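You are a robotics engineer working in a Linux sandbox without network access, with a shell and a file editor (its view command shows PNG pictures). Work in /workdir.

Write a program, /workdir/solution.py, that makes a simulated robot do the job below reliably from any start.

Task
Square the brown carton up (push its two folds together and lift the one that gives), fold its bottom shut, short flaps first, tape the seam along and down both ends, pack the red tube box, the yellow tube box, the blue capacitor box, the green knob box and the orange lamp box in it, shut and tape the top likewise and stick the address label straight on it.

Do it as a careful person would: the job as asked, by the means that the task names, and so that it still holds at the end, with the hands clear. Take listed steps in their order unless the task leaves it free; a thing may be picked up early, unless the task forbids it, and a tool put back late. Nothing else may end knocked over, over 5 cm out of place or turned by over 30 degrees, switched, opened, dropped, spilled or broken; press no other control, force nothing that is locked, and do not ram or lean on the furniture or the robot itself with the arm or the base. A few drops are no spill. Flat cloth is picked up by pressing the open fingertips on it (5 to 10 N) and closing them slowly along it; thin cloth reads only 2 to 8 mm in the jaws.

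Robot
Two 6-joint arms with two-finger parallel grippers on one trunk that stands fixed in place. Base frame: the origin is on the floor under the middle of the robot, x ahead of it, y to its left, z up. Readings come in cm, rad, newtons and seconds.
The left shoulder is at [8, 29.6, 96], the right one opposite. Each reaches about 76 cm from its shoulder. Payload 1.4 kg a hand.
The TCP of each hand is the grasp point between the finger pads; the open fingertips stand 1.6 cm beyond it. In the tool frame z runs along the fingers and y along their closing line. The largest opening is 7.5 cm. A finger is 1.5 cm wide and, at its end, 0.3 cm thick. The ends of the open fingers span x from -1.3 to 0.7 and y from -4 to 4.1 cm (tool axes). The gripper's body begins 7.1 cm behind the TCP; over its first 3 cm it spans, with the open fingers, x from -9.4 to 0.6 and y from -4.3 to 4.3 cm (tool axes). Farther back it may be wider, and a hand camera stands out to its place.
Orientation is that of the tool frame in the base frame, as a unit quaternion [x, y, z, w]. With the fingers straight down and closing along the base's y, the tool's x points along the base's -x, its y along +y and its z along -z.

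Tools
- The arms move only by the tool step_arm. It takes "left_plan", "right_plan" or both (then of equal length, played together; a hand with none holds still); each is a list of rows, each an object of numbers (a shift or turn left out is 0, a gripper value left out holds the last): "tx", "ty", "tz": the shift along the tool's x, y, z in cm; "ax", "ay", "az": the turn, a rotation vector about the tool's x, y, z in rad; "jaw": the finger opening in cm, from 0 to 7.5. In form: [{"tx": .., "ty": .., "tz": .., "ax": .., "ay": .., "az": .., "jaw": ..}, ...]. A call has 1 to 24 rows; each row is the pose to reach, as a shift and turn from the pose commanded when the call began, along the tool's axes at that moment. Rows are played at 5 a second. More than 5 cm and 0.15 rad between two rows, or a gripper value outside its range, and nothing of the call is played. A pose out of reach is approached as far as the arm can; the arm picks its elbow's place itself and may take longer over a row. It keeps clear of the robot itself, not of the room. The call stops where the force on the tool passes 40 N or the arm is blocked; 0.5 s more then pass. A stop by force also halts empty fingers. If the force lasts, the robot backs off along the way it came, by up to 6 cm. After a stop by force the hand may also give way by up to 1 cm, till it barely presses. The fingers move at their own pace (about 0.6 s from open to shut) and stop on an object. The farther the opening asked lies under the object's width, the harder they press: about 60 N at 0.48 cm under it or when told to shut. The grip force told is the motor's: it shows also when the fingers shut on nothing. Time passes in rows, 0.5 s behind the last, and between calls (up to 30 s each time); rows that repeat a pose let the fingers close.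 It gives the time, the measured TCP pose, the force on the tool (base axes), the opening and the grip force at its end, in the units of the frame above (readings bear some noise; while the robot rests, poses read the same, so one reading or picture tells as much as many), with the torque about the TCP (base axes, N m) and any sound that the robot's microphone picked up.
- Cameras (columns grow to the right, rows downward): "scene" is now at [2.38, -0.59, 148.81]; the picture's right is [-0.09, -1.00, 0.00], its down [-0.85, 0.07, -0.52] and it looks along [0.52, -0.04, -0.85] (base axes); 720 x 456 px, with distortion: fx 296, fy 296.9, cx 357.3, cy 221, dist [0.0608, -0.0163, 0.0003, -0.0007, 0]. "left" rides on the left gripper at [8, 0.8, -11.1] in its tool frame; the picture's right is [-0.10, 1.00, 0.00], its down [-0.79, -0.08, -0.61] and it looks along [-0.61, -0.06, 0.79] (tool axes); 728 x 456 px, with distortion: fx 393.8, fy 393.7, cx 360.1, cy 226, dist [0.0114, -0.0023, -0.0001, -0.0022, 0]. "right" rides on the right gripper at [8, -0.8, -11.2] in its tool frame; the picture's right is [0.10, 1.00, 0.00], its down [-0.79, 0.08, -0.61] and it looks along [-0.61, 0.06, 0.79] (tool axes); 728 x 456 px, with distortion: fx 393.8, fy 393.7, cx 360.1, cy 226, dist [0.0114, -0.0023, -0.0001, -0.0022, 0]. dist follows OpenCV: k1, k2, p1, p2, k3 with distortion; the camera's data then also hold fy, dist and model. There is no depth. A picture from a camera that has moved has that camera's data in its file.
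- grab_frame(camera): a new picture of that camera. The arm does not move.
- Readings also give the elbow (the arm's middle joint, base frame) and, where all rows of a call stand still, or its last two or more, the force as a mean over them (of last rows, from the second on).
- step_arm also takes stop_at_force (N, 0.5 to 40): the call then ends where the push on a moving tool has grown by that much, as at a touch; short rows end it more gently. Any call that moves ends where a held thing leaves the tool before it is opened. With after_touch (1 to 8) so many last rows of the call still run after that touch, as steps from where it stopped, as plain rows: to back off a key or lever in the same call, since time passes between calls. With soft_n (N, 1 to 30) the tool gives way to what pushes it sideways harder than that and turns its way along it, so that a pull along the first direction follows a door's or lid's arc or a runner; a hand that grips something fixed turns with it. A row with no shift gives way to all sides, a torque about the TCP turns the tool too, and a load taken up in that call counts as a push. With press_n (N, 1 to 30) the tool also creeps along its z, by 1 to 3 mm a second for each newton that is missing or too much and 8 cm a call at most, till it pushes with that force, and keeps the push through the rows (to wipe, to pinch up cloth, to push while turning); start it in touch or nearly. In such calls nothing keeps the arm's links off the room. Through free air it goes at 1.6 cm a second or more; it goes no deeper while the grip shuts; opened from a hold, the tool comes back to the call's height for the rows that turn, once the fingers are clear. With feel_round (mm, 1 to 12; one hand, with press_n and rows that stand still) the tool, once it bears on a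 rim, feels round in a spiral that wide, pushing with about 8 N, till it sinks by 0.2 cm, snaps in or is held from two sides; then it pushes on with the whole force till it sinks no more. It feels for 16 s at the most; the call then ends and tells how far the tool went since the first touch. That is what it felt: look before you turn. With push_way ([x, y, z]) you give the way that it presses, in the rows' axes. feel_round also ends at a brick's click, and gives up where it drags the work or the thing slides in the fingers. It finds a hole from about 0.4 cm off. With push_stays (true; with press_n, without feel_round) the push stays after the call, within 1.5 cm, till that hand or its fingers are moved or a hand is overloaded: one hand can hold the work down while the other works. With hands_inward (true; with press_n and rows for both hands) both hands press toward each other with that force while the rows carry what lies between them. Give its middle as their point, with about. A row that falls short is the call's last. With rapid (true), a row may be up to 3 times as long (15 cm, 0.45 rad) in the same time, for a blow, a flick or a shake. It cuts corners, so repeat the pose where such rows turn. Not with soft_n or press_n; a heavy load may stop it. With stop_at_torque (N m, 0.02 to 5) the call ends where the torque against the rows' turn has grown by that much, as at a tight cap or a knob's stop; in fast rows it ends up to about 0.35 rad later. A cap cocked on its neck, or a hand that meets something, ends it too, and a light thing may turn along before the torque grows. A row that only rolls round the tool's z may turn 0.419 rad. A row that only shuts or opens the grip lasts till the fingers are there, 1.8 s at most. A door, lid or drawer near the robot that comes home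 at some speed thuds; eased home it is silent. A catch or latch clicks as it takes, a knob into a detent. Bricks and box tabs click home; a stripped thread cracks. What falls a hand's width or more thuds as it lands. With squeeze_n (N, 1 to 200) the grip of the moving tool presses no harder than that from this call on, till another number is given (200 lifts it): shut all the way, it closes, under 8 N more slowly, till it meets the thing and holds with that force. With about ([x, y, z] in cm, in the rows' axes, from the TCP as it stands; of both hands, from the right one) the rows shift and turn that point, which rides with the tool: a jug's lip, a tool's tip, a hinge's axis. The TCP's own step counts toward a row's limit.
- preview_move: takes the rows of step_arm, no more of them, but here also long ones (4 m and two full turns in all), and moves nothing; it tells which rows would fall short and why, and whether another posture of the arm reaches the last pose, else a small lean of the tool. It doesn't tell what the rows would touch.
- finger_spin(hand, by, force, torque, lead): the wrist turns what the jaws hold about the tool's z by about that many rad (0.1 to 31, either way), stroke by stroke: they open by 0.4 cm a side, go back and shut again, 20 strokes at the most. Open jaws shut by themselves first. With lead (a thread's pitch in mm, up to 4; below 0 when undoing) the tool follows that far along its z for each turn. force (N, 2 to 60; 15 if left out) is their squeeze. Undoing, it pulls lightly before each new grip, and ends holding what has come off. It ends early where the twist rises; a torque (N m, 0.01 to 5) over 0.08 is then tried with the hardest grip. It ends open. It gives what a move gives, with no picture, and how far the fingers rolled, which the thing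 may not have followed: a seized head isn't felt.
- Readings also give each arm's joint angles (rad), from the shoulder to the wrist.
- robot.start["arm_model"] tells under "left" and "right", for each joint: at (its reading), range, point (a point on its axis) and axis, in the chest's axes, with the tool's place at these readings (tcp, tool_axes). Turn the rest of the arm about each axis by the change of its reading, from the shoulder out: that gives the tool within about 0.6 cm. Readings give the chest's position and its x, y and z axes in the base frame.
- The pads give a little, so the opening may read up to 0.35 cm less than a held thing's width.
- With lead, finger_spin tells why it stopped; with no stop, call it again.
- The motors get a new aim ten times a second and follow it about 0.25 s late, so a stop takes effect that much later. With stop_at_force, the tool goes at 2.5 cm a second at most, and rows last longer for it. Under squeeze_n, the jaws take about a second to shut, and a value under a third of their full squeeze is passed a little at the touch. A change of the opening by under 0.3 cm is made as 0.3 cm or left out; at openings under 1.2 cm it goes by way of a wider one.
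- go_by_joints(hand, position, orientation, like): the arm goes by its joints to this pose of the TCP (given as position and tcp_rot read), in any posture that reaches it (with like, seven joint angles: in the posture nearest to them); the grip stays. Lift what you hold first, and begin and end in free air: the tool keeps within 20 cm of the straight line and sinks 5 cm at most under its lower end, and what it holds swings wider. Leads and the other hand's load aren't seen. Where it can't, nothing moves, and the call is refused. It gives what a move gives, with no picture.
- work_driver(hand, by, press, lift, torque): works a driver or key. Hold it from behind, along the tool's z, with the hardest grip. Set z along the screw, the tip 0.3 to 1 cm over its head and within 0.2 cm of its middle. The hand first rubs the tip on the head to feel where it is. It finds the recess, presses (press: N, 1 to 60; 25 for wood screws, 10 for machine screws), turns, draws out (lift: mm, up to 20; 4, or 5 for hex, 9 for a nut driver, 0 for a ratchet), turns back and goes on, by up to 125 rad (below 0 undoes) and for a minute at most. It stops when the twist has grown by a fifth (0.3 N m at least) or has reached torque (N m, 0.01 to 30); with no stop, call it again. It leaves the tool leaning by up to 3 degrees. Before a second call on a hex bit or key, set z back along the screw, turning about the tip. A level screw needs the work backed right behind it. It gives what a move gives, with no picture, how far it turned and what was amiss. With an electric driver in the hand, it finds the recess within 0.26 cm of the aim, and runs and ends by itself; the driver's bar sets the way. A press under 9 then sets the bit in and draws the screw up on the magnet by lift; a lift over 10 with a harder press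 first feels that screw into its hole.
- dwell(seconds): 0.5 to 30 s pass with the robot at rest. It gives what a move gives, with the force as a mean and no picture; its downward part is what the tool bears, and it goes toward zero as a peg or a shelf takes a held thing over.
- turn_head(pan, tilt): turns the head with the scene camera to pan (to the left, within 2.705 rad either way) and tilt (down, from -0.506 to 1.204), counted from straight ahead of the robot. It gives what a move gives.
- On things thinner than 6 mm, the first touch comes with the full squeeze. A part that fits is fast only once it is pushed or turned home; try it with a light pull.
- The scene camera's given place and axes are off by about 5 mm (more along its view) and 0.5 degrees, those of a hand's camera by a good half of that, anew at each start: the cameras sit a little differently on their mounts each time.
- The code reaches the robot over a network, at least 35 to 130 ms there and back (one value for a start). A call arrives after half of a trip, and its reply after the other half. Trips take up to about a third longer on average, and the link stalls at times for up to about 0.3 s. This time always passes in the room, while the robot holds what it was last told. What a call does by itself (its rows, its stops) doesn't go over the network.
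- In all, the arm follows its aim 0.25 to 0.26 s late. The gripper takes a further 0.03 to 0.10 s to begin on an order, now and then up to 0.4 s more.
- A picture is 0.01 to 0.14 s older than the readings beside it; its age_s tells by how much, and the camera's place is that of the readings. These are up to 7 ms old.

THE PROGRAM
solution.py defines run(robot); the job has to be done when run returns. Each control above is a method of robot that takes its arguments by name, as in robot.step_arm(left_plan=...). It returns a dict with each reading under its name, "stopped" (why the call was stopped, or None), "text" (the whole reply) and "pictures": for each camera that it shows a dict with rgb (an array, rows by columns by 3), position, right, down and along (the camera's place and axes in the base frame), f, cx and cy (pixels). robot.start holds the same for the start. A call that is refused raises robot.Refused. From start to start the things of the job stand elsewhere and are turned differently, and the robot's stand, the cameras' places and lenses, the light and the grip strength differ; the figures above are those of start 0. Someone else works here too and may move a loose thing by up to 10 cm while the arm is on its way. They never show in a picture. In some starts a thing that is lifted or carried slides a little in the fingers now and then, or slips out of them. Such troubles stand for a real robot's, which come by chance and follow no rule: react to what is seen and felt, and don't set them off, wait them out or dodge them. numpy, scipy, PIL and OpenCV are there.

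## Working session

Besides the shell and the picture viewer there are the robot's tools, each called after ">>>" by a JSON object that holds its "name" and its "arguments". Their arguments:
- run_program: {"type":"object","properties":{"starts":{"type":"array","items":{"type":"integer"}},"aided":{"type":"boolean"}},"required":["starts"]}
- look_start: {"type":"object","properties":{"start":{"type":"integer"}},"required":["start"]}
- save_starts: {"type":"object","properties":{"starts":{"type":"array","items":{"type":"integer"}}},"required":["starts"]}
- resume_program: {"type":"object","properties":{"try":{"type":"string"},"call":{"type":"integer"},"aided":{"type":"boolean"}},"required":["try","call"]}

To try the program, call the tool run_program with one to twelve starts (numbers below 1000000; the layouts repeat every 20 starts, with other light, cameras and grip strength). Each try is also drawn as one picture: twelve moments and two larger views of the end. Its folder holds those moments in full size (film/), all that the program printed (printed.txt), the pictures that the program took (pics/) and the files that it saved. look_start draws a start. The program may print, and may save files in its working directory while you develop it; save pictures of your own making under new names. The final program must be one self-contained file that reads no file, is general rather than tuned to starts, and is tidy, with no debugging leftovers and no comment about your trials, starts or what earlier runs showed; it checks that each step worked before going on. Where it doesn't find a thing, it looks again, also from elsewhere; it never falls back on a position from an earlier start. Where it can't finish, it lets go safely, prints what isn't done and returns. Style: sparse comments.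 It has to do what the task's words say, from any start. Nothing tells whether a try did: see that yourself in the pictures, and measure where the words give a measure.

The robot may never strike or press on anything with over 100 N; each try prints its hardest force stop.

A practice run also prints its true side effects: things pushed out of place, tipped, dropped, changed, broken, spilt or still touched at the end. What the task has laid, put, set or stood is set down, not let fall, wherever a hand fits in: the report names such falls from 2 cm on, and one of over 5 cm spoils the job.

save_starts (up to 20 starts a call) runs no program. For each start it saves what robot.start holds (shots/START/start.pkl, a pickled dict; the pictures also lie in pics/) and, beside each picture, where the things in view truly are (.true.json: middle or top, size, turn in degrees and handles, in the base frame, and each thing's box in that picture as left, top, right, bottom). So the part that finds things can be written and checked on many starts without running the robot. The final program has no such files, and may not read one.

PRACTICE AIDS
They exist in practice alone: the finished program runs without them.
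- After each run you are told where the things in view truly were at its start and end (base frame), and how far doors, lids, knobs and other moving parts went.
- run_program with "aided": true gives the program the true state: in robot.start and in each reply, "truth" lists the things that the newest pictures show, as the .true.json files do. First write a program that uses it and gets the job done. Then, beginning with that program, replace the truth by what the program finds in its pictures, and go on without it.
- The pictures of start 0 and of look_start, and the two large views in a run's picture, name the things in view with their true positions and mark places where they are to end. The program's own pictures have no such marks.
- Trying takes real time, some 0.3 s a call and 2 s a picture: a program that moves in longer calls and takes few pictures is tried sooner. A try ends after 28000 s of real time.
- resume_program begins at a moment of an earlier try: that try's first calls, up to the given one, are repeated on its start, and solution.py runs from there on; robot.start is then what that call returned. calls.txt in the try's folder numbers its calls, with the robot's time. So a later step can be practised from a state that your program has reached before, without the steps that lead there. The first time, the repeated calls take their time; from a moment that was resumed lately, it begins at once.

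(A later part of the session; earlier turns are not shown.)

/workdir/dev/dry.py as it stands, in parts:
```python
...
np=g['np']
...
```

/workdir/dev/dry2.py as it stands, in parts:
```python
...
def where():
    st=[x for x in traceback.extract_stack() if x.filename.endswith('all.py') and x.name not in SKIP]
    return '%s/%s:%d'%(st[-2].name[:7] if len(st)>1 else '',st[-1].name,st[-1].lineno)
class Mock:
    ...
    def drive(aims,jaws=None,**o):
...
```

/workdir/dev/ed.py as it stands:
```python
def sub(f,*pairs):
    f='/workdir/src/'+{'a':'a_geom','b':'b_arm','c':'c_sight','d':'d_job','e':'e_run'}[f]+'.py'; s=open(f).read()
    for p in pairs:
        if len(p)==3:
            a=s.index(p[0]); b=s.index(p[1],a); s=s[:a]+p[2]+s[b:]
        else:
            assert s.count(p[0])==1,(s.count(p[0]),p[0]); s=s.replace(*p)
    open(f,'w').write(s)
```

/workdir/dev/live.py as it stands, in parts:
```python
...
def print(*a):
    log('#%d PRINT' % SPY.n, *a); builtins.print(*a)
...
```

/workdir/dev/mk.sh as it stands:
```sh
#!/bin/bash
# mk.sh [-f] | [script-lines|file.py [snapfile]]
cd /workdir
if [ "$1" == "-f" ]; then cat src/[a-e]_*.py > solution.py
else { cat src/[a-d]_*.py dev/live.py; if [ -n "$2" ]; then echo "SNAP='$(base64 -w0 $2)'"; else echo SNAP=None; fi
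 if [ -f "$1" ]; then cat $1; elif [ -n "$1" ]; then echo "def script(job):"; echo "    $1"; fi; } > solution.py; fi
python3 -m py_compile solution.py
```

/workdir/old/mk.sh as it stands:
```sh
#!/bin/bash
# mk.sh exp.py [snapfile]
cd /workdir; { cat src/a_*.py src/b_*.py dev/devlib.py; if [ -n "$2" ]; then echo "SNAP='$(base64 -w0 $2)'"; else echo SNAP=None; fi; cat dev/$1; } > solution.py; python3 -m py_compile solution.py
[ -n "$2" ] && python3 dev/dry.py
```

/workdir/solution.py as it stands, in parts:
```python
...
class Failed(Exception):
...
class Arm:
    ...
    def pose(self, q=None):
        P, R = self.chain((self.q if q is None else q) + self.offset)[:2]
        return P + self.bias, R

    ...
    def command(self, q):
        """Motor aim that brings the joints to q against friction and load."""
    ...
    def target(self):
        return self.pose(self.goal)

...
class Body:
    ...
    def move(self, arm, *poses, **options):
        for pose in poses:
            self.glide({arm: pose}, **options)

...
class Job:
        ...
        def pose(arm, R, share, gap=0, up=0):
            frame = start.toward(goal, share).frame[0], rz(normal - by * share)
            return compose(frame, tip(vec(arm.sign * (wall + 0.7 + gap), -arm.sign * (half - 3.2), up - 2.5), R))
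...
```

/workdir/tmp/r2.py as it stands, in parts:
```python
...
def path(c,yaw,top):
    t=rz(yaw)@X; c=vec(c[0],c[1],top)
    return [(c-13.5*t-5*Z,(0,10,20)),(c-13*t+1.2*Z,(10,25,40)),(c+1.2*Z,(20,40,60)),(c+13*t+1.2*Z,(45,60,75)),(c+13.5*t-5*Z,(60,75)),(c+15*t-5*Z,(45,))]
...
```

View /workdir/tmp/o.png

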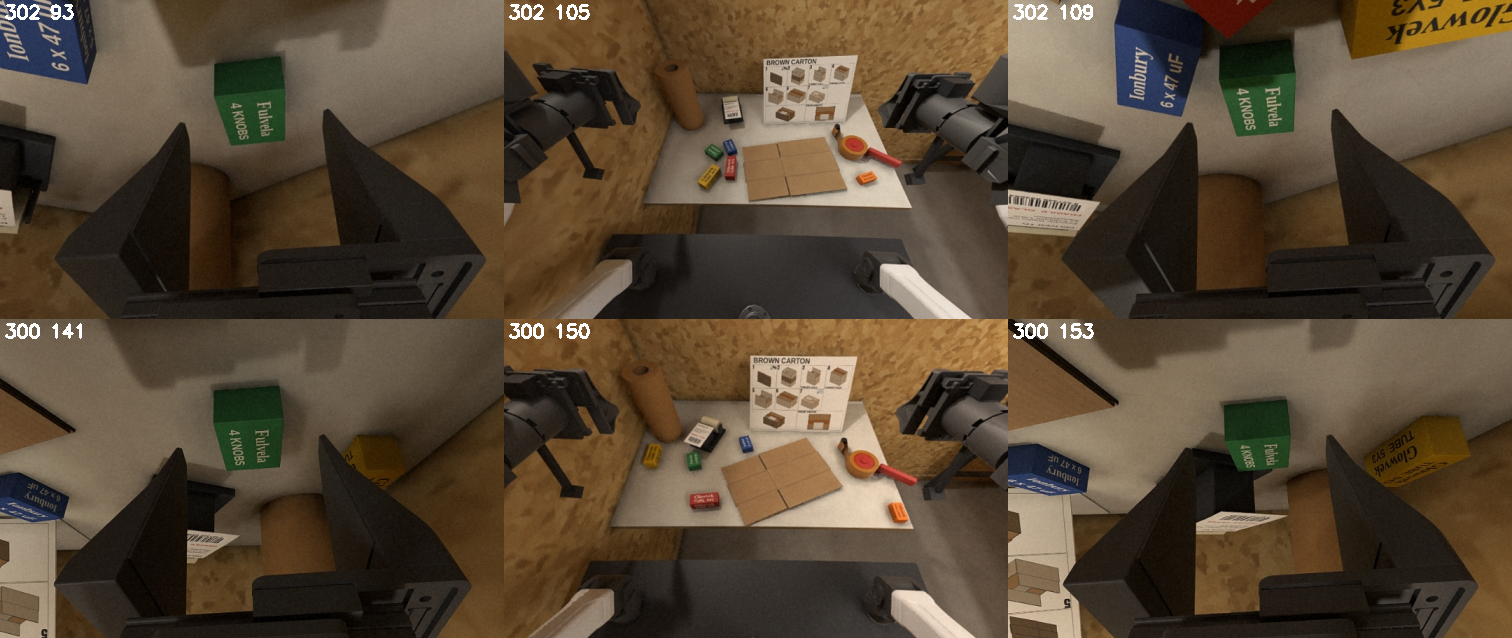

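```bash
cd /workdir; cat dev/lg.sh; sed -n 1,60p dev/live.py; ls runs/079_start15; grep -n "reach_for" runs/079_start15/*.txt runs/079_start15/*.log 2>/dev/null | head -12 | cut -c1-220
```

```text
#!/bin/bash
cd /workdir; for d in $(ls -d runs/$(ls runs | tail -1 | cut -c1-3)_*); do echo "== $d"; sed -e 's/  */ /g' -e 's/\[ /[/g' -e 's/ \]/]/g' $d/log.txt | cut -c1-220; done


# ---- dev harness
import pickle, builtins, base64, traceback, io, time, sys
np.set_printoptions(precision=1, suppress=True, linewidth=170)
_log = open('log.txt', 'w')
def log(*a):
    builtins.print(*a, file=_log, flush=True)
def print(*a):
    log('#%d PRINT' % SPY.n, *a); builtins.print(*a)
NAMES = {'gun': 'red tape gun', 'label': 'address label', 'red': 'red tube box', 'yellow': 'yellow tube box', 'blue': 'blue capacitor box', 'green': 'green knob box', 'orange': 'orange lamp box', 'carton': 'brown carton'}
SKIP = ('drive', 'track', 'glide', 'move', 'shift', 'travel', '<listcomp>', '<dictcomp>', '<genexpr>', '<lambda>', 'press', 'jaws', 'f', 'w', 'attempt', 'where', 'run', 'settle', 'wait')
def where():
    st = [x for x in traceback.extract_stack() if x.name in globals().get('KNOWN', ()) and x.name not in SKIP]
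    return '/'.join(x.name for x in st[-3:]) + ':%d' % st[-1].lineno if st else ''
KNOWN = set(dir(Job)) | set(dir(Body)) | set(dir(Sight))
_calls = open('where.txt', 'w')
class Spy:
    def __init__(s, robot, n=0):
        s.r, s.n, s.start, s.Refused = robot, n, robot.start, robot.Refused
        s.truth = {}; s.seen = {}; s.last = robot.start; s.eat(robot.start); s.body = None; s.heard = ''
    def eat(s, r):
        t = r.get('truth')
        if t:
            t = t['things'] if isinstance(t, dict) else t
            s.seen = {x['name']: x for x in t}; s.truth.update(s.seen)
    def __getattr__(s, k):
        if k.startswith('__'): raise AttributeError(k)
        def f(**kw):
            r = getattr(s.r, k)(**kw); s.n += 1; s.eat(r); w = where(); r0 = r
            if 'time_s' in r: s.last = r
            if r.get('stopped'): log('#%d STOP' % s.n, w, r['stopped'], '|', np.array(r['left_contact_force']), np.array(r['right_contact_force']))
            h = ' '.join(l for l in r.get('text', '').split('\n') if l.startswith('heard'))
            if h and 'roll' not in w: log('#%d' % s.n, w, h[:100])
            b = s.body
            if b:
                o = ''
                for a in b.arms:
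                    a.read(s.last); P1, R1 = a.target
                    o += ' %s %s e%s f%s w%.2f' % (a.side[0].upper(), a.tip, a.tip - P1 - TIP * R1[:, 2], a.force.round(), a.width)
                builtins.print(s.n, '%.0f' % s.last['time_s'], w, o, file=_calls, flush=True)
                if k == 'grab_frame':
                    p = r['pictures'][kw['camera']]
                    pickle.dump((p, r.get('truth'), {a.side: (a.q, (a.offset, a.bias), a.width) for a in b.arms}, state(False)), open('p%03d_%s.pkl' % (s.n, kw['camera']), 'wb'))
            return r
        return f
class P_(pickle.Pickler):
    def persistent_id(s, o):
        if isinstance(o, Spy): return 'spy'
        if isinstance(o, type) and globals().get(o.__name__) is o and o.__module__ == Job.__module__: return o.__name__
class U_(pickle.Unpickler):
    def persistent_load(s, k): return SPY if k == 'spy' else globals()[k]
def state(_=None):
    f = io.BytesIO(); P_(f, 2).dump(JOB); return f.getvalue()
def angles():
    return ' '.join('%s=%.0f' % (''.join(w[0] for w in n.split()[2:]), x['now']) for n, x in sorted(SPY.seen.items()) if 'now' in x and 'carton' in n)
def true_carton(g):
    t = SPY.seen; c = t.get('brown carton'); i = t.get('brown carton inside')
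    if not c: return ''
    yaw = g.yaw + wrap(c['yaw'] + 90 - g.yaw, 180); p = np.array(c['centre'])
calls.txt
film
film.png
log.txt
p006_scene.pkl
p010_left.pkl
p013_left.pkl
p015_left.pkl
p018_left.pkl
p021_left.pkl
p024_left.pkl
p030_right.pkl
p033_right.pkl
p035_right.pkl
p038_right.pkl
p041_right.pkl
p044_right.pkl
p051_right.pkl
p072_right.pkl
p074_right.pkl
p081_scene.pkl
p094_left.pkl
p101_scene.pkl
p114_left.pkl
p121_scene.pkl
p133_right.pkl
p140_scene.pkl
p151_scene.pkl
p168_scene.pkl
p169_scene.pkl
p173_left.pkl
p180_scene.pkl
p213_scene.pkl
p229_scene.pkl
p244_scene.pkl
p256_scene.pkl
p293_scene.pkl
p299_right.pkl
p309_right.pkl
p315_scene.pkl
p317_scene.pkl
p319_scene.pkl
p337_right.pkl
p340_scene.pkl
p350_scene.pkl
p361_scene.pkl
p370_scene.pkl
p381_right.pkl
p391_right.pkl
p397_scene.pkl
p399_scene.pkl
p401_scene.pkl
p419_right.pkl
p422_scene.pkl
p434_scene.pkl
p450_scene.pkl
p464_scene.pkl
p468_left.pkl
p486_left.pkl
p491_left.pkl
p509_left.pkl
p516_right.pkl
p537_left.pkl
p541_left.pkl
p560_left.pkl
p567_right.pkl
p588_left.pkl
p591_scene.pkl
p604_scene.pkl
p617_scene.pkl
p649_scene.pkl
p655_right.pkl
p665_right.pkl
p671_scene.pkl
p673_scene.pkl
p675_scene.pkl
p693_right.pkl
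p696_scene.pkl
p707_scene.pkl
p718_scene.pkl
p727_scene.pkl
p738_right.pkl
p748_right.pkl
p754_scene.pkl
p756_scene.pkl
p758_scene.pkl
p776_right.pkl
p779_scene.pkl
p785_right.pkl
p803_scene.pkl
p804_scene.pkl
p805_scene.pkl
p818_scene.pkl
p829_scene.pkl
p843_scene.pkl
p888_scene.pkl
p889_scene.pkl
pics
printed.txt
snap_046_park_gun.pkl
snap_066_square_up.pkl
snap_213_turn_bottom_up.pkl
snap_229_seal.pkl
snap_244_shut.pkl
snap_293_strip.pkl
snap_340_turn_round.pkl
snap_370_strip.pkl
snap_422_stand_upright.pkl
snap_464_pack.pkl
snap_464_pack_box.pkl
snap_486_pack_box.pkl
snap_509_pack_box.pkl
snap_537_pack_box.pkl
snap_560_pack_box.pkl
snap_591_seal.pkl
snap_604_shut.pkl
snap_649_strip.pkl
snap_696_turn_round.pkl
snap_727_strip.pkl
snap_779_return_gun.pkl
snap_803_stick_label.pkl
solution.py
where.txt
runs/079_start15/where.txt:48:48 141 park_gun/take_gun/reach_for:1018  L [ 38.7  30.1 117.8] e[0.5 0.1 0.4] f[-2.  1. -2.] w0.00 R [ 32.5 -50.3  88.3] e[5.5 1.7 6. ] f[1. 1. 3.] w4.55
runs/079_start15/where.txt:49:49 143 park_gun/take_gun/reach_for:1018  L [ 38.7  30.1 117.8] e[0.5 0.1 0.3] f[-0.  0. -1.] w0.00 R [ 27.  -52.   82.2] e[ 0.   0.  -0.2] f[1. 1. 3.] w4.55
runs/079_start15/where.txt:50:50 144 park_gun/take_gun/reach_for:1018  L [ 38.7  30.1 117.8] e[0.5 0.1 0.3] f[-1.  0. -1.] w0.00 R [ 27.1 -52.   82.1] e[ 0.1  0.  -0.2] f[ 1. -0.  2.] w6.96
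runs/079_start15/where.txt:51:51 144 take_gun/reach_for/shoot:731  L [ 38.7  30.1 117.8] e[0.5 0.1 0.3] f[-1.  0. -1.] w0.00 R [ 27.1 -52.   82.1] e[ 0.1  0.  -0.2] f[ 1. -0.  2.] w6.96
runs/079_start15/where.txt:52:52 146 park_gun/take_gun/reach_for:1029  L [ 38.7  30.1 117.9] e[0.5 0.1 0.4] f[-1.  0. -1.] w0.00 R [ 33.5 -51.1  78.6] e[-0.1 -0.3 -0. ] f[-4.  3.  1.] w4.55
runs/079_start15/where.txt:53:53 147 park_gun/take_gun/reach_for:1030  L [ 38.7  30.1 117.9] e[0.5 0.1 0.4] f[-1.  0. -1.] w0.00 R [ 33.8 -50.7  78.6] e[ 0.2  0.1 -0. ] f[ 3. -5. -2.] w4.55
runs/079_start15/where.txt:54:54 148 park_gun/take_gun/reach_for:1030  L [ 38.7  30.1 117.9] e[0.5 0.1 0.4] f[-0. -0. -1.] w0.00 R [ 33.2 -50.8  78.5] e[-0.4  0.1 -0.1] f[ 4. -4. -3.] w4.55
runs/079_start15/where.txt:55:55 149 park_gun/take_gun/reach_for:1031  L [ 38.7  30.1 117.9] e[0.5 0.1 0.4] f[-1.  1. -0.] w0.00 R [ 33.1 -50.9  75. ] e[-0.5 -0.1 -0.1] f[ 1. -1.  2.] w4.55
runs/079_start15/where.txt:68:68 176 put_aside/pick/reach_for:1018  L [ 38.8  30.1 118. ] e[0.5 0.2 0.5] f[-1.  1. -2.] w0.00 R [ 35.4 -52.6  86.2] e[ 10.9 -11.3   4.6] f[ 6. -5.  1.] w5.68
runs/079_start15/where.txt:69:69 182 put_aside/pick/reach_for:1018  L [ 38.8  30.1 118. ] e[0.5 0.2 0.5] f[-1.  1. -0.] w0.00 R [ 27.2 -43.5  83.9] e[ 2.7 -2.3  2.3] f[ 4. -4.  0.] w5.68
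runs/079_start15/where.txt:70:70 184 put_aside/pick/reach_for:1018  L [ 38.8  30.1 118. ] e[0.5 0.2 0.6] f[-1.  1. -0.] w0.00 R [ 24.5 -41.4  81.9] e[-0.  -0.2  0.2] f[ 3. -4. -0.] w5.68
runs/079_start15/where.txt:71:71 185 put_aside/pick/reach_for:1018  L [ 38.8  30.1 118. ] e[0.5 0.2 0.6] f[-1.  0. -1.] w0.00 R [ 24.6 -41.5  81.9] e[ 0.1 -0.3  0.3] f[ 4. -4.  0.] w6.98
```

```bash
cd /workdir; python3 - <<'EOF'
import glob,re,numpy as np
D=[];S=[]
for f in sorted(glob.glob('runs/07[5-9]_*/where.txt')+glob.glob('runs/080_*/where.txt')):
    L=[l for l in open(f)]
    def ez(l): return [float(m.split()[2]) for m in re.findall(r' e\[([^\]]*)\]',l)]
    def tips(l): return np.array([[float(x) for x in m.split()] for m in re.findall(r'[LR] \[([^\]]*)\]',l)])
    for a,b,c in zip(L,L[1:],L[2:]):
        wb,wc=b.split()[2],c.split()[2]
        if 'reach_for:' in wb and 'reach_for' not in wc and 'search' not in wc and 'rest' not in wc:
            k=np.linalg.norm(tips(a)-tips(b),axis=1).argmax(); D.append((ez(b)[k],f[5:17],b.split()[0],wb))
        if 'release:' in wc and 'release' not in wb:
            k=np.linalg.norm(tips(a)-tips(b),axis=1).argmax(); S.append((ez(b)[k],ez(c)[k],tips(c)[k][2],wc))
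d=np.array([x[0] for x in D]); print(len(d),np.percentile(d,[0,1,10,50,90,99,100])); print(sorted(D)[-8:])
for key in ('set_down','pack_box'):
    s=np.array([x[:3] for x in S if key in x[3]]); print(key,len(s)); print(np.percentile(np.c_[s,s[:,1]-s[:,0]],[0,5,50,95,100],axis=0))
EOF
```

```text
431 [-2.   -0.4  -0.2   0.    0.3   0.97  1.9 ]
[(0.7, '079_start1/w', '778', 'return_gun/take_gun/reach_for:1031'), (0.7, '079_start8/w', '823', 'return_gun/take_gun/reach_for:1031'), (0.9, '079_start15/', '789', 'return_gun/take_gun/reach_for:1031'), (1.0, '076_start17/', '794', 'return_gun/take_gun/reach_for:1016'), (1.0, '079_start14/', '817', 'return_gun/take_gun/reach_for:1031'), (1.0, '079_start7/w', '804', 'return_gun/take_gun/reach_for:1031'), (1.1, '076_start7/w', '768', 'return_gun/take_gun/reach_for:1016'), (1.9, '076_start17/', '175', 'put_aside/pick/reach_for:1016')]
set_down 148
[[-0.4   -0.5   74.4   -2.5  ]
 [-0.2   -0.3   74.6   -0.4  ]
 [ 0.     0.    74.9    0.   ]
 [ 0.365  0.3   75.4    0.1  ]
 [ 2.     0.7   75.6    0.3  ]]
pack_box 90
[[-2.000e-01 -4.000e-01  7.540e+01 -2.200e+00]
 [-5.500e-02 -1.550e-01  7.560e+01 -4.000e-01]
 [ 2.500e-01  1.000e-01  7.610e+01  0.000e+00]
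 [ 1.255e+00  5.000e-01  8.010e+01  1.000e-01]
 [ 1.800e+00  1.400e+00  8.020e+01  2.000e-01]]
```

```bash
cd /workdir; sed -n 168,186p runs/076_start17/where.txt | cut -c1-210; grep -E "^#1[67][0-9]|^#18[0-9]" runs/076_start17/log.txt | cut -c1-200
```

```text
168 390 put_aside/pick/reach_for:1003  L [50.5 -0.1 82.8] e[0.6 1.  2.3] f[-7.  8. -2.] w6.68 R [ 37.  -30.  120.2] e[-0.5  0.1  1.7] f[-0.  0. -0.] w0.00
169 391 put_aside/pick/reach_for:1003  L [49.6 -1.1 80.5] e[-0.3  0.1  0. ] f[-10.  11.  -1.] w6.68 R [ 37.  -30.  120.2] e[-0.5  0.1  1.7] f[-1.  1. -1.] w0.00
170 393 put_aside/pick/reach_for:1003  L [49.8 -1.1 80.9] e[-0.1  0.1  0.4] f[-8. 10. -1.] w6.97 R [ 37.  -30.  120.2] e[-0.5  0.1  1.7] f[ 1.  0. -1.] w0.00
171 393 pick/reach_for/shoot:726  L [49.8 -1.1 80.9] e[-0.1  0.1  0.4] f[-8. 10. -1.] w6.97 R [ 37.  -30.  120.2] e[-0.5  0.1  1.7] f[ 1.  0. -1.] w0.00
172 395 put_aside/pick/reach_for:1014  L [58.2  2.7 79.2] e[ 0.9 -0.3  0.6] f[-8.  6.  1.] w6.68 R [ 37.  -30.  120.2] e[-0.5  0.1  1.7] f[-0.  0. -1.] w0.00
173 396 put_aside/pick/reach_for:1015  L [56.2  3.5 77.4] e[-1.1  0.5 -1.2] f[ 6. -5.  1.] w6.68 R [ 37.  -29.9 120.3] e[-0.5  0.1  1.8] f[-1.  1. -1.] w0.00
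174 397 put_aside/pick/reach_for:1015  L [58.2  2.6 79.9] e[ 0.9 -0.4  1.3] f[-5.  3. -2.] w6.68 R [ 37.  -29.9 120.3] e[-0.5  0.1  1.8] f[-1.  1. -2.] w0.00
175 399 put_aside/pick/reach_for:1016  L [58.4  2.7 77. ] e[ 1.1 -0.3  1.9] f[-1. -2.  3.] w6.68 R [ 37.  -29.9 120.3] e[-0.5  0.1  1.8] f[-0.  0. -1.] w0.00
176 401 tried/put_aside/pick:1322  L [58.4  2.7 76.1] e[ 1.1 -0.3  1. ] f[-1.  0.  2.] w4.46 R [ 37.  -29.9 120.3] e[-0.5  0.1  1.8] f[ 0.  0. -0.] w0.00
177 403 tried/put_aside/pick:1333  L [55.2  5.  81.7] e[-0.3  0.2 -0.4] f[-1.  0. -5.] w4.45 R [ 37.  -29.9 120.3] e[-0.5  0.1  1.9] f[-1.  1. -1.] w0.00
178 403 put_aside/set_down/shoot:726  L [55.2  5.  81.7] e[-0.3  0.2 -0.4] f[-1.  0. -5.] w4.45 R [ 37.  -29.9 120.3] e[-0.5  0.1  1.9] f[-1.  1. -1.] w0.00
179 410 tried/put_aside/set_down:1374  L [49.6 31.4 85.8] e[ 6.6 -7.1  3.7] f[ 8. -2. -1.] w4.45 R [ 37.  -30.  120.3] e[-0.5  0.1  1.9] f[ 0.  1. -0.] w0.00
180 412 tried/put_aside/set_down:1374  L [42.6 38.4 81.5] e[-0.4 -0.1 -0.6] f[-7.  1. -1.] w4.45 R [ 37.  -30.  120.3] e[-0.5  0.1  1.9] f[ 0.  1. -0.] w0.00
181 414 tried/put_aside/set_down:1375  L [42.9 38.6 76.8] e[-0.1  0.1 -0.3] f[ 0. -1.  2.] w4.45 R [ 37.  -30.  120.3] e[-0.5  0.1  1.9] f[-0.  1. -0.] w0.00
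182 414 tried/put_aside/set_down:1376  L [43.1 38.4 76.8] e[ 0.1 -0.1 -0.2] f[ 6.  1. -4.] w4.45 R [ 37.  -30.  120.3] e[-0.5  0.1  1.9] f[-0. -0. -0.] w0.00
183 415 tried/put_aside/set_down:1376  L [42.9 38.7 77.2] e[-0.1  0.1  0.1] f[-1.  0. -4.] w4.45 R [ 37.  -30.  120.3] e[-0.5  0.1  1.9] f[ 1.  1. -0.] w0.00
184 417 tried/put_aside/set_down:1377  L [43.  38.7 75.8] e[0.  0.2 0.7] f[ 0. -1.  7.] w4.45 R [ 37.  -30.  120.3] e[-0.5  0.1  1.9] f[-1.  1. -0.] w0.00
185 418 put_aside/set_down/release:1338  L [43.1 38.7 75.3] e[0.1 0.2 0.2] f[ 1. -0.  2.] w6.44 R [ 37.  -30.  120.3] e[-0.5  0.1  1.9] f[-0.  1. -0.] w0.00
186 419 tried/put_aside/set_down:1379  L [43.2 38.8 83.6] e[0.2 0.2 0.5] f[-0.  0. -3.] w6.44 R [ 37.  -30.  120.3] e[-0.5  0.1  1.9] f[0. 1. 0.] w0.00
#162 t=366 search blue
#171   blue left [57.7  3.3 34.9] 0.97 err [0.5 0.2 0.  0.9] tilt 0
#186 t=419 put_aside green
#189   green left [57.1 22.4 58.6] 1.00 err [-0.  -0.1  0.  -1.4] tilt 0
```

```bash
cd /workdir; cat > tmp/p4.py <<'EOF'
import sys; sys.path.insert(0,'dev')
from ed import sub
sub('b',("""        if arm.pose()[0][2] - arm.target[0][2] > 0.6:
            self.move(arm, arm.pose(), speed=0.8)
""","""        arm.goal, arm.way, arm.trim = arm.q, np.zeros(6), np.zeros(6)
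        self.drive({arm: [arm.command(arm.q)]})
"""))
sub('d',("""        body.move(arm, pose, speed=0.8)
        return grip
""","""        body.move(arm, pose, speed=0.8)
        if arm.pose()[0][2] > pose[0][2] + 2.1:
            raise Failed(f'a finger has come down on the {name}')
        return grip
"""))
EOF
python3 tmp/p4.py; (python3 dev/dry2.py 1 4 > tmp/dA.txt 2>&1 & python3 dev/dry2.py 8 15 > tmp/dB.txt 2>&1; wait); cat tmp/dA.txt tmp/dB.txt | grep -o -E "^== [0-9]+|ERR.*|rows [0-9]+" | tr '\n' ' '; dev/mk.sh -f; cp solution.py old/final_086.py; diff old/final_084.py solution.py
```

```text
== 1 rows 7285 == 4 rows 7268 == 8 rows 7506 == 15 rows 7092 356,357c356,357
<         if arm.pose()[0][2] - arm.target[0][2] > 0.6:
<             self.move(arm, arm.pose(), speed=0.8)
---
>         arm.goal, arm.way, arm.trim = arm.q, np.zeros(6), np.zeros(6)
>         self.drive({arm: [arm.command(arm.q)]})
1070a1071,1072
>         if arm.pose()[0][2] > pose[0][2] + 2.1:
>             raise Failed(f'a finger has come down on the {name}')
```

>>> {"name": "run_program", "arguments": {"starts": [401,403,404,406,408,409,410,411,414,415,416,417]}}

```text
start 401: the program ran to its end; ended at 2295 s after 910 calls; force stops 0; side effects: none; picture: runs/086_start401/film.png
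truly, at the start (base frame, cm): brown carton middle [41.3, -6.8, 74.2], turned -101.0 degrees; red tube box middle [28.0, 10.0, 76.0], turned -92.0 degrees; brown carton inside top [36.9, -5.9, 82.8], turned -101.0 degrees; yellow tube box middle [43.1, 30.4, 76.0], turned 98.0 degrees; blue capacitor box middle [50.7, 19.7, 75.5], turned 27.0 degrees; green knob box middle [39.7, 21.2, 75.6], turned 49.0 degrees; orange lamp box middle [26.7, -43.4, 75.5], turned -143.0 degrees; address label middle [62.4, 16.6, 81.5], turned -81.0 degrees; red tape gun middle [43.4, -48.3, 76.9], turned 10.0 degrees; brown carton left bottom flap middle [33.1, -1.6, 74.9], turned to 0.0 degrees (shut 90.0, open 0.0); brown carton right bottom flap middle [28.5, -25.2, 74.5], turned to -0.0 degrees (shut 90.0, open 0.0); brown carton front bottom flap middle [32.1, -5.0, 74.2], turned to 0.0 degrees (shut 90.0, open 0.0); brown carton right wall middle [37.3, -26.9, 74.5], turned to 2.0 degrees (shut 90.0, open 0.0); brown carton left wall middle [41.9, -3.3, 74.9], turned to 2.0 degrees (shut 90.0, open 0.0); brown carton back bottom flap middle [28.8, -21.6, 75.2], turned to 0.0 degrees (shut 90.0, open 0.0); brown carton back wall middle [38.0, -23.4, 75.2], turned to 178.0 degrees (shut 90.0, open 0.0)
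truly, at the end (base frame, cm): brown carton middle [33.8, -6.1, 79.2], turned 109.0 degrees; blue capacitor box middle [47.8, -7.5, 80.2], turned 15.0 degrees; green knob box middle [41.1, -7.7, 80.3], turned 19.0 degrees; address label middle [62.4, 16.6, 81.5], turned -81.0 degrees; brown carton front top flap middle [37.0, -4.9, 86.9], turned to 52.5 degrees (shut 90.0, open 0.0); brown carton left top flap middle [44.6, -10.8, 84.1], turned to 88.1 degrees (shut 90.0, open 0.0); roll of packing paper middle [64.1, 33.8, 89.0], turned -90.0 degrees; brown carton right top flap middle [39.4, 4.1, 84.1], turned to 88.1 degrees (shut 90.0, open 0.0); brown carton back top flap middle [47.0, -1.7, 86.9], turned to 52.5 degrees (shut 90.0, open 0.0)
truly, parts that move: brown carton left bottom flap turns from 90 (shut) to 0 (open) degrees: 0 at the start, 0 to 119.7 on the way, 89.8 at the end; brown carton right bottom flap turns from 90 (shut) to 0 (open) degrees: -0 at the start, -0 to 118.4 on the way, 89.8 at the end; brown carton front bottom flap turns from 90 (shut) to 0 (open) degrees: 0 at the start, 0 to 90.3 on the way, 90.2 at the end; brown carton right wall turns from 90 (shut) to 0 (open) degrees: 2 at the start, 2 to 135 on the way, 90.7 at the end; brown carton left wall turns from 90 (shut) to 0 (open) degrees: 2 at the start, 2 to 135 on the way, 91.6 at the end; brown carton back bottom flap turns from 90 (shut) to 0 (open) degrees: 0 at the start, 0 to 90.3 on the way, 90 at the end; brown carton back wall turns from 90 (shut) to 0 (open) degrees: 178 at the start, 45 to 178 on the way, 89.3 at the end; brown carton right top flap turns from 90 (shut) to 0 (open) degrees: -0 at the start, -0.4 to 97.6 on the way, 88.1 at the end
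Trying again: the fingers missed the green box
Trying again: an arm would meet the robot
Trying again: the carton is not upright as it should be
Trying again: the roller did not get over the edge
Trying again: the roller did not get over the edge
Trying again: the roller did not get over the edge
Trying again: the roller did not get over the edge
Trying again: the roller did not get over the edge
Stopped: the tape does not hold. Not done: shut and tape its top, put the tape gun back, stick the label on.

start 403: the program ran to its end; ended at 2172 s after 873 calls; force stops 0; side effects: none; picture: runs/086_start403/film.png
truly, at the start (base frame, cm): brown carton middle [41.1, 4.6, 74.2], turned -90.0 degrees; red tube box middle [44.5, 25.8, 76.0], turned 160.0 degrees; brown carton inside top [36.6, 4.6, 82.8], turned -90.0 degrees; yellow tube box middle [54.7, 22.9, 76.0], turned 2.0 degrees; blue capacitor box middle [40.0, 39.2, 75.5], turned -111.0 degrees; green knob box middle [54.8, 40.3, 75.6], turned 112.0 degrees; orange lamp box middle [41.2, -28.0, 75.5], turned 177.0 degrees; address label middle [65.6, 25.6, 81.5], turned -108.0 degrees; brown carton left bottom flap middle [32.1, 8.1, 74.9], turned to 0.0 degrees (shut 90.0, open 0.0); brown carton left wall middle [41.1, 8.1, 74.9], turned to 2.0 degrees (shut 90.0, open 0.0); brown carton right bottom flap middle [31.9, -15.9, 74.5], turned to -0.0 degrees (shut 90.0, open 0.0); red tape gun middle [53.4, -38.3, 76.9], turned 10.0 degrees; brown carton right wall middle [40.9, -16.0, 74.5], turned to 2.0 degrees (shut 90.0, open 0.0); brown carton front bottom flap middle [31.7, 4.6, 74.2], turned to 0.0 degrees (shut 90.0, open 0.0); brown carton back bottom flap middle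 [31.6, -12.4, 75.2], turned to 0.0 degrees (shut 90.0, open 0.0); brown carton left top flap middle [50.1, 8.0, 74.9], turned to 0.0 degrees (shut 90.0, open 0.0)
truly, at the end (base frame, cm): brown carton middle [48.9, 0.7, 79.2], turned -72.0 degrees; green knob box middle [35.9, 2.4, 80.3], turned -161.0 degrees; address label middle [36.3, -3.7, 84.5], turned -162.0 degrees; brown carton right top flap middle [43.1, -9.7, 83.9], turned to 89.9 degrees (shut 90.0, open 0.0); brown carton left top flap middle [38.4, 5.3, 83.9], turned to 89.9 degrees (shut 90.0, open 0.0); brown carton back top flap middle [36.7, -3.7, 84.3], turned to 90.1 degrees (shut 90.0, open 0.0); brown carton left wall middle [36.9, 9.4, 79.2], turned to 88.7 degrees (shut 90.0, open 0.0)
truly, parts that move: brown carton left bottom flap turns from 90 (shut) to 0 (open) degrees: 0 at the start, 0 to 118.7 on the way, 89.7 at the end; brown carton left wall turns from 90 (shut) to 0 (open) degrees: 2 at the start, 2 to 135 on the way, 88.7 at the end; brown carton right bottom flap turns from 90 (shut) to 0 (open) degrees: -0 at the start, -0 to 117.9 on the way, 89.7 at the end; brown carton right wall turns from 90 (shut) to 0 (open) degrees: 2 at the start, 2 to 90.3 on the way, 88.7 at the end; brown carton front bottom flap turns from 90 (shut) to 0 (open) degrees: 0 at the start, -0.4 to 90.3 on the way, 90.2 at the end; brown carton back bottom flap turns from 90 (shut) to 0 (open) degrees: 0 at the start, 0 to 90.3 on the way, 90 at the end; brown carton left top flap turns from 90 (shut) to 0 (open) degrees: 0 at the start, 0 to 96.9 on the way, 89.9 at the end; brown carton back wall turns from 90 (shut) to 0 (open) degrees: 178 at the start, 45 to 178 on the way, 91.3 at the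 end
Done.

start 404: the program ran to its end; ended at 2301 s after 906 calls; force stops 0; side effects: none; picture: runs/086_start404/film.png
truly, at the start (base frame, cm): brown carton middle [42.2, 0.0, 74.2], turned -80.0 degrees; red tube box middle [38.9, 40.0, 76.0], turned -30.0 degrees; brown carton inside top [37.8, -0.8, 82.8], turned -80.0 degrees; yellow tube box middle [28.0, 19.7, 76.0], turned 112.0 degrees; blue capacitor box middle [43.3, 20.3, 75.5], turned -82.0 degrees; green knob box middle [49.2, 37.0, 75.6], turned -79.0 degrees; orange lamp box middle [28.4, -38.6, 75.5], turned 166.0 degrees; address label middle [64.6, 17.5, 81.5], turned -59.0 degrees; red tape gun middle [43.4, -43.3, 76.9], turned 10.0 degrees; brown carton right bottom flap middle [36.7, -21.7, 74.5], turned to -0.0 degrees (shut 90.0, open 0.0); brown carton back bottom flap middle [35.7, -18.3, 75.2], turned to 0.0 degrees (shut 90.0, open 0.0); brown carton left bottom flap middle [32.7, 1.9, 74.9], turned to 0.0 degrees (shut 90.0, open 0.0); brown carton left wall middle [41.6, 3.4, 74.9], turned to 2.0 degrees (shut 90.0, open 0.0); brown carton front bottom flap middle [32.9, -1.6, 74.2], turned to 0.0 degrees (shut 90.0, open 0.0); brown carton left top flap middle [50.5, 4.9, 74.9], turned to 0.0 degrees (shut 90.0, open 0.0); brown carton back wall middle [45.0, -16.8, 75.2], turned to 178.0 degrees (shut 90.0, open 0.0)
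truly, at the end (base frame, cm): green knob box middle [42.0, -16.2, 80.1], turned 15.0 degrees; address label middle [41.1, -17.7, 84.5], turned -166.0 degrees; brown carton back top flap middle [41.0, -17.9, 84.3], turned to 90.1 degrees (shut 90.0, open 0.0); brown carton right top flap middle [46.9, -24.2, 83.9], turned to 89.8 degrees (shut 90.0, open 0.0); brown carton front top flap middle [49.3, -15.2, 84.3], turned to 90.1 degrees (shut 90.0, open 0.0); brown carton back wall middle [36.8, -18.9, 79.2], turned to 92.2 degrees (shut 90.0, open 0.0); roll of packing paper middle [64.0, 38.8, 89.0], turned -90.0 degrees; brown carton left top flap middle [43.4, -8.9, 83.9], turned to 89.8 degrees (shut 90.0, open 0.0)
truly, parts that move: brown carton right bottom flap turns from 90 (shut) to 0 (open) degrees: -0 at the start, -0 to 114.1 on the way, 89.8 at the end; brown carton back bottom flap turns from 90 (shut) to 0 (open) degrees: 0 at the start, 0 to 90.3 on the way, 90 at the end; brown carton left bottom flap turns from 90 (shut) to 0 (open) degrees: 0 at the start, 0 to 117.4 on the way, 89.7 at the end; brown carton left wall turns from 90 (shut) to 0 (open) degrees: 2 at the start, 2 to 135 on the way, 87.8 at the end; brown carton front bottom flap turns from 90 (shut) to 0 (open) degrees: 0 at the start, -1.2 to 90.3 on the way, 90.1 at the end; brown carton left top flap turns from 90 (shut) to 0 (open) degrees: 0 at the start, 0 to 94.4 on the way, 89.8 at the end; brown carton back wall turns from 90 (shut) to 0 (open) degrees: 178 at the start, 45 to 178 on the way, 92.2 at the end; brown carton right top flap turns from 90 (shut) to 0 (open) degrees: -0 at the start, -0.8 to 111.4 on the way, 89.8 at the end
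Done.

start 406: the program ran to its end; ended at 2434 s after 959 calls; force stops 0; side effects: none; picture: runs/086_start406/film.png
truly, at the start (base frame, cm): brown carton middle [45.8, 0.7, 74.2], turned -105.0 degrees; red tube box middle [35.5, 19.1, 76.0], turned -89.0 degrees; brown carton inside top [41.5, 1.8, 82.8], turned -105.0 degrees; yellow tube box middle [47.4, 36.7, 76.0], turned -165.0 degrees; blue capacitor box middle [47.9, 21.6, 75.5], turned -124.0 degrees; green knob box middle [30.4, 31.6, 75.6], turned 20.0 degrees; orange lamp box middle [36.0, -36.1, 75.5], turned -138.0 degrees; address label middle [69.3, 23.1, 81.5], turned -86.0 degrees; brown carton left bottom flap middle [38.0, 6.4, 74.9], turned to 0.0 degrees (shut 90.0, open 0.0); red tape gun middle [48.4, -38.3, 76.9], turned 10.0 degrees; brown carton front bottom flap middle [36.7, 3.1, 74.2], turned to 0.0 degrees (shut 90.0, open 0.0); brown carton left wall middle [46.7, 4.1, 74.9], turned to 2.0 degrees (shut 90.0, open 0.0); brown carton right bottom flap middle [31.8, -16.8, 74.5], turned to -0.0 degrees (shut 90.0, open 0.0); brown carton right wall middle [40.5, -19.1, 74.5], turned to 2.0 degrees (shut 90.0, open 0.0); brown carton back bottom flap middle [32.3, -13.3, 75.2], turned to 0.0 degrees (shut 90.0, open 0.0); brown carton back wall middle [41.4, -15.7, 75.2], turned to 178.0 degrees (shut 90.0, open 0.0)
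truly, at the end (base frame, cm): brown carton middle [50.2, -0.3, 79.2], turned -68.0 degrees; blue capacitor box middle [43.1, 2.0, 80.2], turned 19.0 degrees; green knob box middle [37.3, 0.4, 80.3], turned -160.0 degrees; address label middle [39.3, -4.9, 84.5], turned -159.0 degrees; brown carton right top flap middle [45.1, -10.4, 83.9], turned to 89.9 degrees (shut 90.0, open 0.0); brown carton back top flap middle [37.9, -4.5, 84.3], turned to 90.2 degrees (shut 90.0, open 0.0); brown carton right wall middle [46.6, -14.5, 79.2], turned to 92.1 degrees (shut 90.0, open 0.0); brown carton left top flap middle [39.0, 4.0, 83.9], turned to 89.9 degrees (shut 90.0, open 0.0); red tape gun middle [48.6, -38.4, 76.9], turned 9.0 degrees
truly, parts that move: brown carton left bottom flap turns from 90 (shut) to 0 (open) degrees: 0 at the start, 0 to 118.4 on the way, 89.7 at the end; brown carton front bottom flap turns from 90 (shut) to 0 (open) degrees: 0 at the start, 0 to 90.3 on the way, 90 at the end; brown carton left wall turns from 90 (shut) to 0 (open) degrees: 2 at the start, 2 to 135 on the way, 92.1 at the end; brown carton right bottom flap turns from 90 (shut) to 0 (open) degrees: -0 at the start, -0.1 to 119.9 on the way, 89.7 at the end; brown carton right wall turns from 90 (shut) to 0 (open) degrees: 2 at the start, 2 to 96.3 on the way, 92.1 at the end; brown carton back bottom flap turns from 90 (shut) to 0 (open) degrees: 0 at the start, 0 to 90.3 on the way, 90 at the end; brown carton back wall turns from 90 (shut) to 0 (open) degrees: 178 at the start, 45 to 178 on the way, 87.9 at the end; brown carton right top flap turns from 90 (shut) to 0 (open) degrees: -0 at the start, -0 to 112.7 on the way, 89.9 at the end
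Trying again: the tape does not take on the seam
Done.

start 408: the program ran to its end; ended at 2305 s after 914 calls; force stops 0; side effects: none; picture: runs/086_start408/film.png
truly, at the start (base frame, cm): brown carton middle [27.7, -4.7, 74.2], turned -96.0 degrees; red tube box middle [19.4, 22.0, 76.0], turned -164.0 degrees; brown carton inside top [23.3, -4.2, 82.8], turned -96.0 degrees; yellow tube box middle [40.4, 16.0, 76.0], turned -150.0 degrees; blue capacitor box middle [47.4, -2.1, 75.5], turned 1.0 degrees; green knob box middle [40.2, 27.1, 75.6], turned -119.0 degrees; orange lamp box middle [22.1, -46.2, 75.5], turned -176.0 degrees; address label middle [52.5, 18.1, 81.5], turned -98.0 degrees; brown carton back wall middle [25.9, -21.6, 75.2], turned to 178.0 degrees (shut 90.0, open 0.0); brown carton back top flap middle [35.3, -22.6, 75.2], turned to 0.0 degrees (shut 90.0, open 0.0); brown carton front top flap middle [37.0, -5.7, 74.2], turned to 0.0 degrees (shut 90.0, open 0.0); brown carton left wall middle [28.1, -1.2, 74.9], turned to 2.0 degrees (shut 90.0, open 0.0); brown carton left top flap middle [37.0, -2.1, 74.9], turned to 0.0 degrees (shut 90.0, open 0.0); brown carton back bottom flap middle [16.6, -20.6, 75.2], turned to 0.0 degrees (shut 90.0, open 0.0); brown carton front bottom flap middle [18.4, -3.7, 74.2], turned to 0.0 degrees (shut 90.0, open 0.0); brown carton left bottom flap middle [19.1, -0.3, 74.9], turned to 0.0 degrees (shut 90.0, open 0.0)
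truly, at the end (base frame, cm): green knob box middle [36.0, -1.9, 80.3], turned 24.0 degrees; address label middle [38.6, -7.5, 84.5], turned -156.0 degrees; roll of packing paper middle [54.0, 33.7, 89.0], turned -90.0 degrees; brown carton right top flap middle [45.0, -13.3, 83.9], turned to 89.9 degrees (shut 90.0, open 0.0); brown carton back top flap middle [37.5, -7.7, 84.3], turned to 90.1 degrees (shut 90.0, open 0.0); brown carton front top flap middle [45.7, -4.6, 84.3], turned to 90.1 degrees (shut 90.0, open 0.0); brown carton back wall middle [33.6, -9.5, 79.2], turned to 88.0 degrees (shut 90.0, open 0.0); red tape gun middle [33.6, -48.6, 76.9], turned 11.0 degrees
truly, parts that move: brown carton back wall turns from 90 (shut) to 0 (open) degrees: 178 at the start, 45 to 178 on the way, 88 at the end; brown carton back top flap turns from 90 (shut) to 0 (open) degrees: 0 at the start, -1.4 to 90.3 on the way, 90.1 at the end; brown carton front top flap turns from 90 (shut) to 0 (open) degrees: 0 at the start, -6.3 to 90.3 on the way, 90.1 at the end; brown carton left wall turns from 90 (shut) to 0 (open) degrees: 2 at the start, 2 to 135 on the way, 92 at the end; brown carton left top flap turns from 90 (shut) to 0 (open) degrees: 0 at the start, 0 to 102.9 on the way, 89.9 at the end; brown carton back bottom flap turns from 90 (shut) to 0 (open) degrees: 0 at the start, 0 to 90.3 on the way, 90 at the end; brown carton front bottom flap turns from 90 (shut) to 0 (open) degrees: 0 at the start, -0.5 to 90.3 on the way, 90.1 at the end; brown carton left bottom flap turns from 90 (shut) to 0 (open) degrees: 0 at the start, 0 to 123.2 on the way, 89.8 at the end
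Done.

start 409: the program ran to its end; ended at 2237 s after 871 calls; force stops 0; side effects: none; picture: runs/086_start409/film.png
truly, at the start (base frame, cm): brown carton middle [44.0, -0.7, 74.2], turned -81.0 degrees; red tube box middle [38.7, 35.5, 76.0], turned -96.0 degrees; brown carton inside top [39.6, -1.3, 82.8], turned -81.0 degrees; yellow tube box middle [37.4, 23.4, 76.0], turned -35.0 degrees; blue capacitor box middle [58.9, 16.3, 75.5], turned 76.0 degrees; green knob box middle [51.2, 34.8, 75.6], turned -71.0 degrees; orange lamp box middle [41.0, -36.7, 75.5], turned -180.0 degrees; address label middle [69.5, 18.6, 81.5], turned -98.0 degrees; brown carton back bottom flap middle [37.3, -18.9, 75.2], turned to 0.0 degrees (shut 90.0, open 0.0); brown carton front bottom flap middle [34.7, -2.1, 74.2], turned to 0.0 degrees (shut 90.0, open 0.0); brown carton left bottom flap middle [34.5, 1.5, 74.9], turned to 0.0 degrees (shut 90.0, open 0.0); brown carton back wall middle [46.5, -17.5, 75.2], turned to 178.0 degrees (shut 90.0, open 0.0); brown carton left wall middle [43.4, 2.8, 74.9], turned to 2.0 degrees (shut 90.0, open 0.0); brown carton back top flap middle [55.8, -16.0, 75.2], turned to 0.0 degrees (shut 90.0, open 0.0); brown carton front top flap middle [53.2, 0.8, 74.2], turned to 0.0 degrees (shut 90.0, open 0.0); brown carton left top flap middle [52.3, 4.2, 74.9], turned to 0.0 degrees (shut 90.0, open 0.0)
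truly, at the end (base frame, cm): green knob box middle [36.1, 0.1, 80.3], turned 20.0 degrees; address label middle [37.1, -4.0, 84.5], turned -160.0 degrees; brown carton right top flap middle [43.8, -9.9, 83.9], turned to 89.8 degrees (shut 90.0, open 0.0); brown carton back top flap middle [36.6, -3.9, 84.3], turned to 90.1 degrees (shut 90.0, open 0.0); brown carton left top flap middle [37.8, 4.7, 83.9], turned to 89.8 degrees (shut 90.0, open 0.0)
truly, parts that move: brown carton back bottom flap turns from 90 (shut) to 0 (open) degrees: 0 at the start, 0 to 90.3 on the way, 90 at the end; brown carton front bottom flap turns from 90 (shut) to 0 (open) degrees: 0 at the start, -1.5 to 90.3 on the way, 90.1 at the end; brown carton left bottom flap turns from 90 (shut) to 0 (open) degrees: 0 at the start, 0 to 118.6 on the way, 89.8 at the end; brown carton back wall turns from 90 (shut) to 0 (open) degrees: 178 at the start, 45 to 178 on the way, 88 at the end; brown carton left wall turns from 90 (shut) to 0 (open) degrees: 2 at the start, 2 to 135 on the way, 92 at the end; brown carton back top flap turns from 90 (shut) to 0 (open) degrees: 0 at the start, 0 to 90.3 on the way, 90.1 at the end; brown carton front top flap turns from 90 (shut) to 0 (open) degrees: 0 at the start, -6.1 to 90.3 on the way, 90 at the end; brown carton left top flap turns from 90 (shut) to 0 (open) degrees: 0 at the start, 0 to 99.6 on the way, 89.8 at the end
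Done.

start 410: the program ran to its end; ended at 2106 s after 832 calls; force stops 0; side effects: none; picture: runs/086_start410/film.png
truly, at the start (base frame, cm): brown carton middle [49.0, -0.7, 74.2], turned -90.0 degrees; red tube box middle [36.5, 17.1, 76.0], turned -71.0 degrees; brown carton inside top [44.5, -0.7, 82.8], turned -90.0 degrees; yellow tube box middle [49.8, 18.7, 76.0], turned -156.0 degrees; blue capacitor box middle [56.7, 34.2, 75.5], turned 75.0 degrees; green knob box middle [59.4, 24.4, 75.6], turned -100.0 degrees; orange lamp box middle [38.5, -36.7, 75.5], turned -170.0 degrees; address label middle [68.5, 20.8, 81.5], turned -90.0 degrees; brown carton front bottom flap middle [39.6, -0.7, 74.2], turned to 0.0 degrees (shut 90.0, open 0.0); brown carton left bottom flap middle [40.0, 2.8, 74.9], turned to 0.0 degrees (shut 90.0, open 0.0); brown carton back bottom flap middle [39.6, -17.7, 75.2], turned to 0.0 degrees (shut 90.0, open 0.0); brown carton left wall middle [49.0, 2.8, 74.9], turned to 2.0 degrees (shut 90.0, open 0.0); brown carton right bottom flap middle [40.0, -21.2, 74.5], turned to -0.0 degrees (shut 90.0, open 0.0); brown carton back wall middle [49.0, -17.7, 75.2], turned to 178.0 degrees (shut 90.0, open 0.0); brown carton left top flap middle [58.0, 2.8, 74.9], turned to 0.0 degrees (shut 90.0, open 0.0); brown carton front top flap middle [58.4, -0.7, 74.2], turned to 0.0 degrees (shut 90.0, open 0.0)
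truly, at the end (base frame, cm): green knob box middle [35.6, 2.4, 80.3], turned 21.0 degrees; address label middle [37.2, -3.6, 84.5], turned -162.0 degrees; brown carton right top flap middle [42.9, -10.0, 83.9], turned to 89.9 degrees (shut 90.0, open 0.0); brown carton back top flap middle [36.6, -4.0, 84.3], turned to 90.2 degrees (shut 90.0, open 0.0); brown carton right wall middle [44.3, -14.1, 79.2], turned to 87.8 degrees (shut 90.0, open 0.0); brown carton left top flap middle [38.5, 5.2, 83.9], turned to 89.9 degrees (shut 90.0, open 0.0)
truly, parts that move: brown carton front bottom flap turns from 90 (shut) to 0 (open) degrees: 0 at the start, 0 to 90.3 on the way, 90.2 at the end; brown carton left bottom flap turns from 90 (shut) to 0 (open) degrees: 0 at the start, 0 to 119.8 on the way, 89.7 at the end; brown carton back bottom flap turns from 90 (shut) to 0 (open) degrees: 0 at the start, 0 to 90.3 on the way, 90 at the end; brown carton left wall turns from 90 (shut) to 0 (open) degrees: 2 at the start, 2 to 135 on the way, 87.8 at the end; brown carton right bottom flap turns from 90 (shut) to 0 (open) degrees: -0 at the start, -0 to 120.3 on the way, 89.7 at the end; brown carton back wall turns from 90 (shut) to 0 (open) degrees: 178 at the start, 45 to 178 on the way, 92.2 at the end; brown carton left top flap turns from 90 (shut) to 0 (open) degrees: 0 at the start, 0 to 102.7 on the way, 89.9 at the end; brown carton front top flap turns from 90 (shut) to 0 (open) degrees: 0 at the start, -5.1 to 90.3 on the way, 90.1 at the end
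Done.

start 411: the program ran to its end; ended at 2186 s after 848 calls; force stops 0; side effects: none; picture: runs/086_start411/film.png
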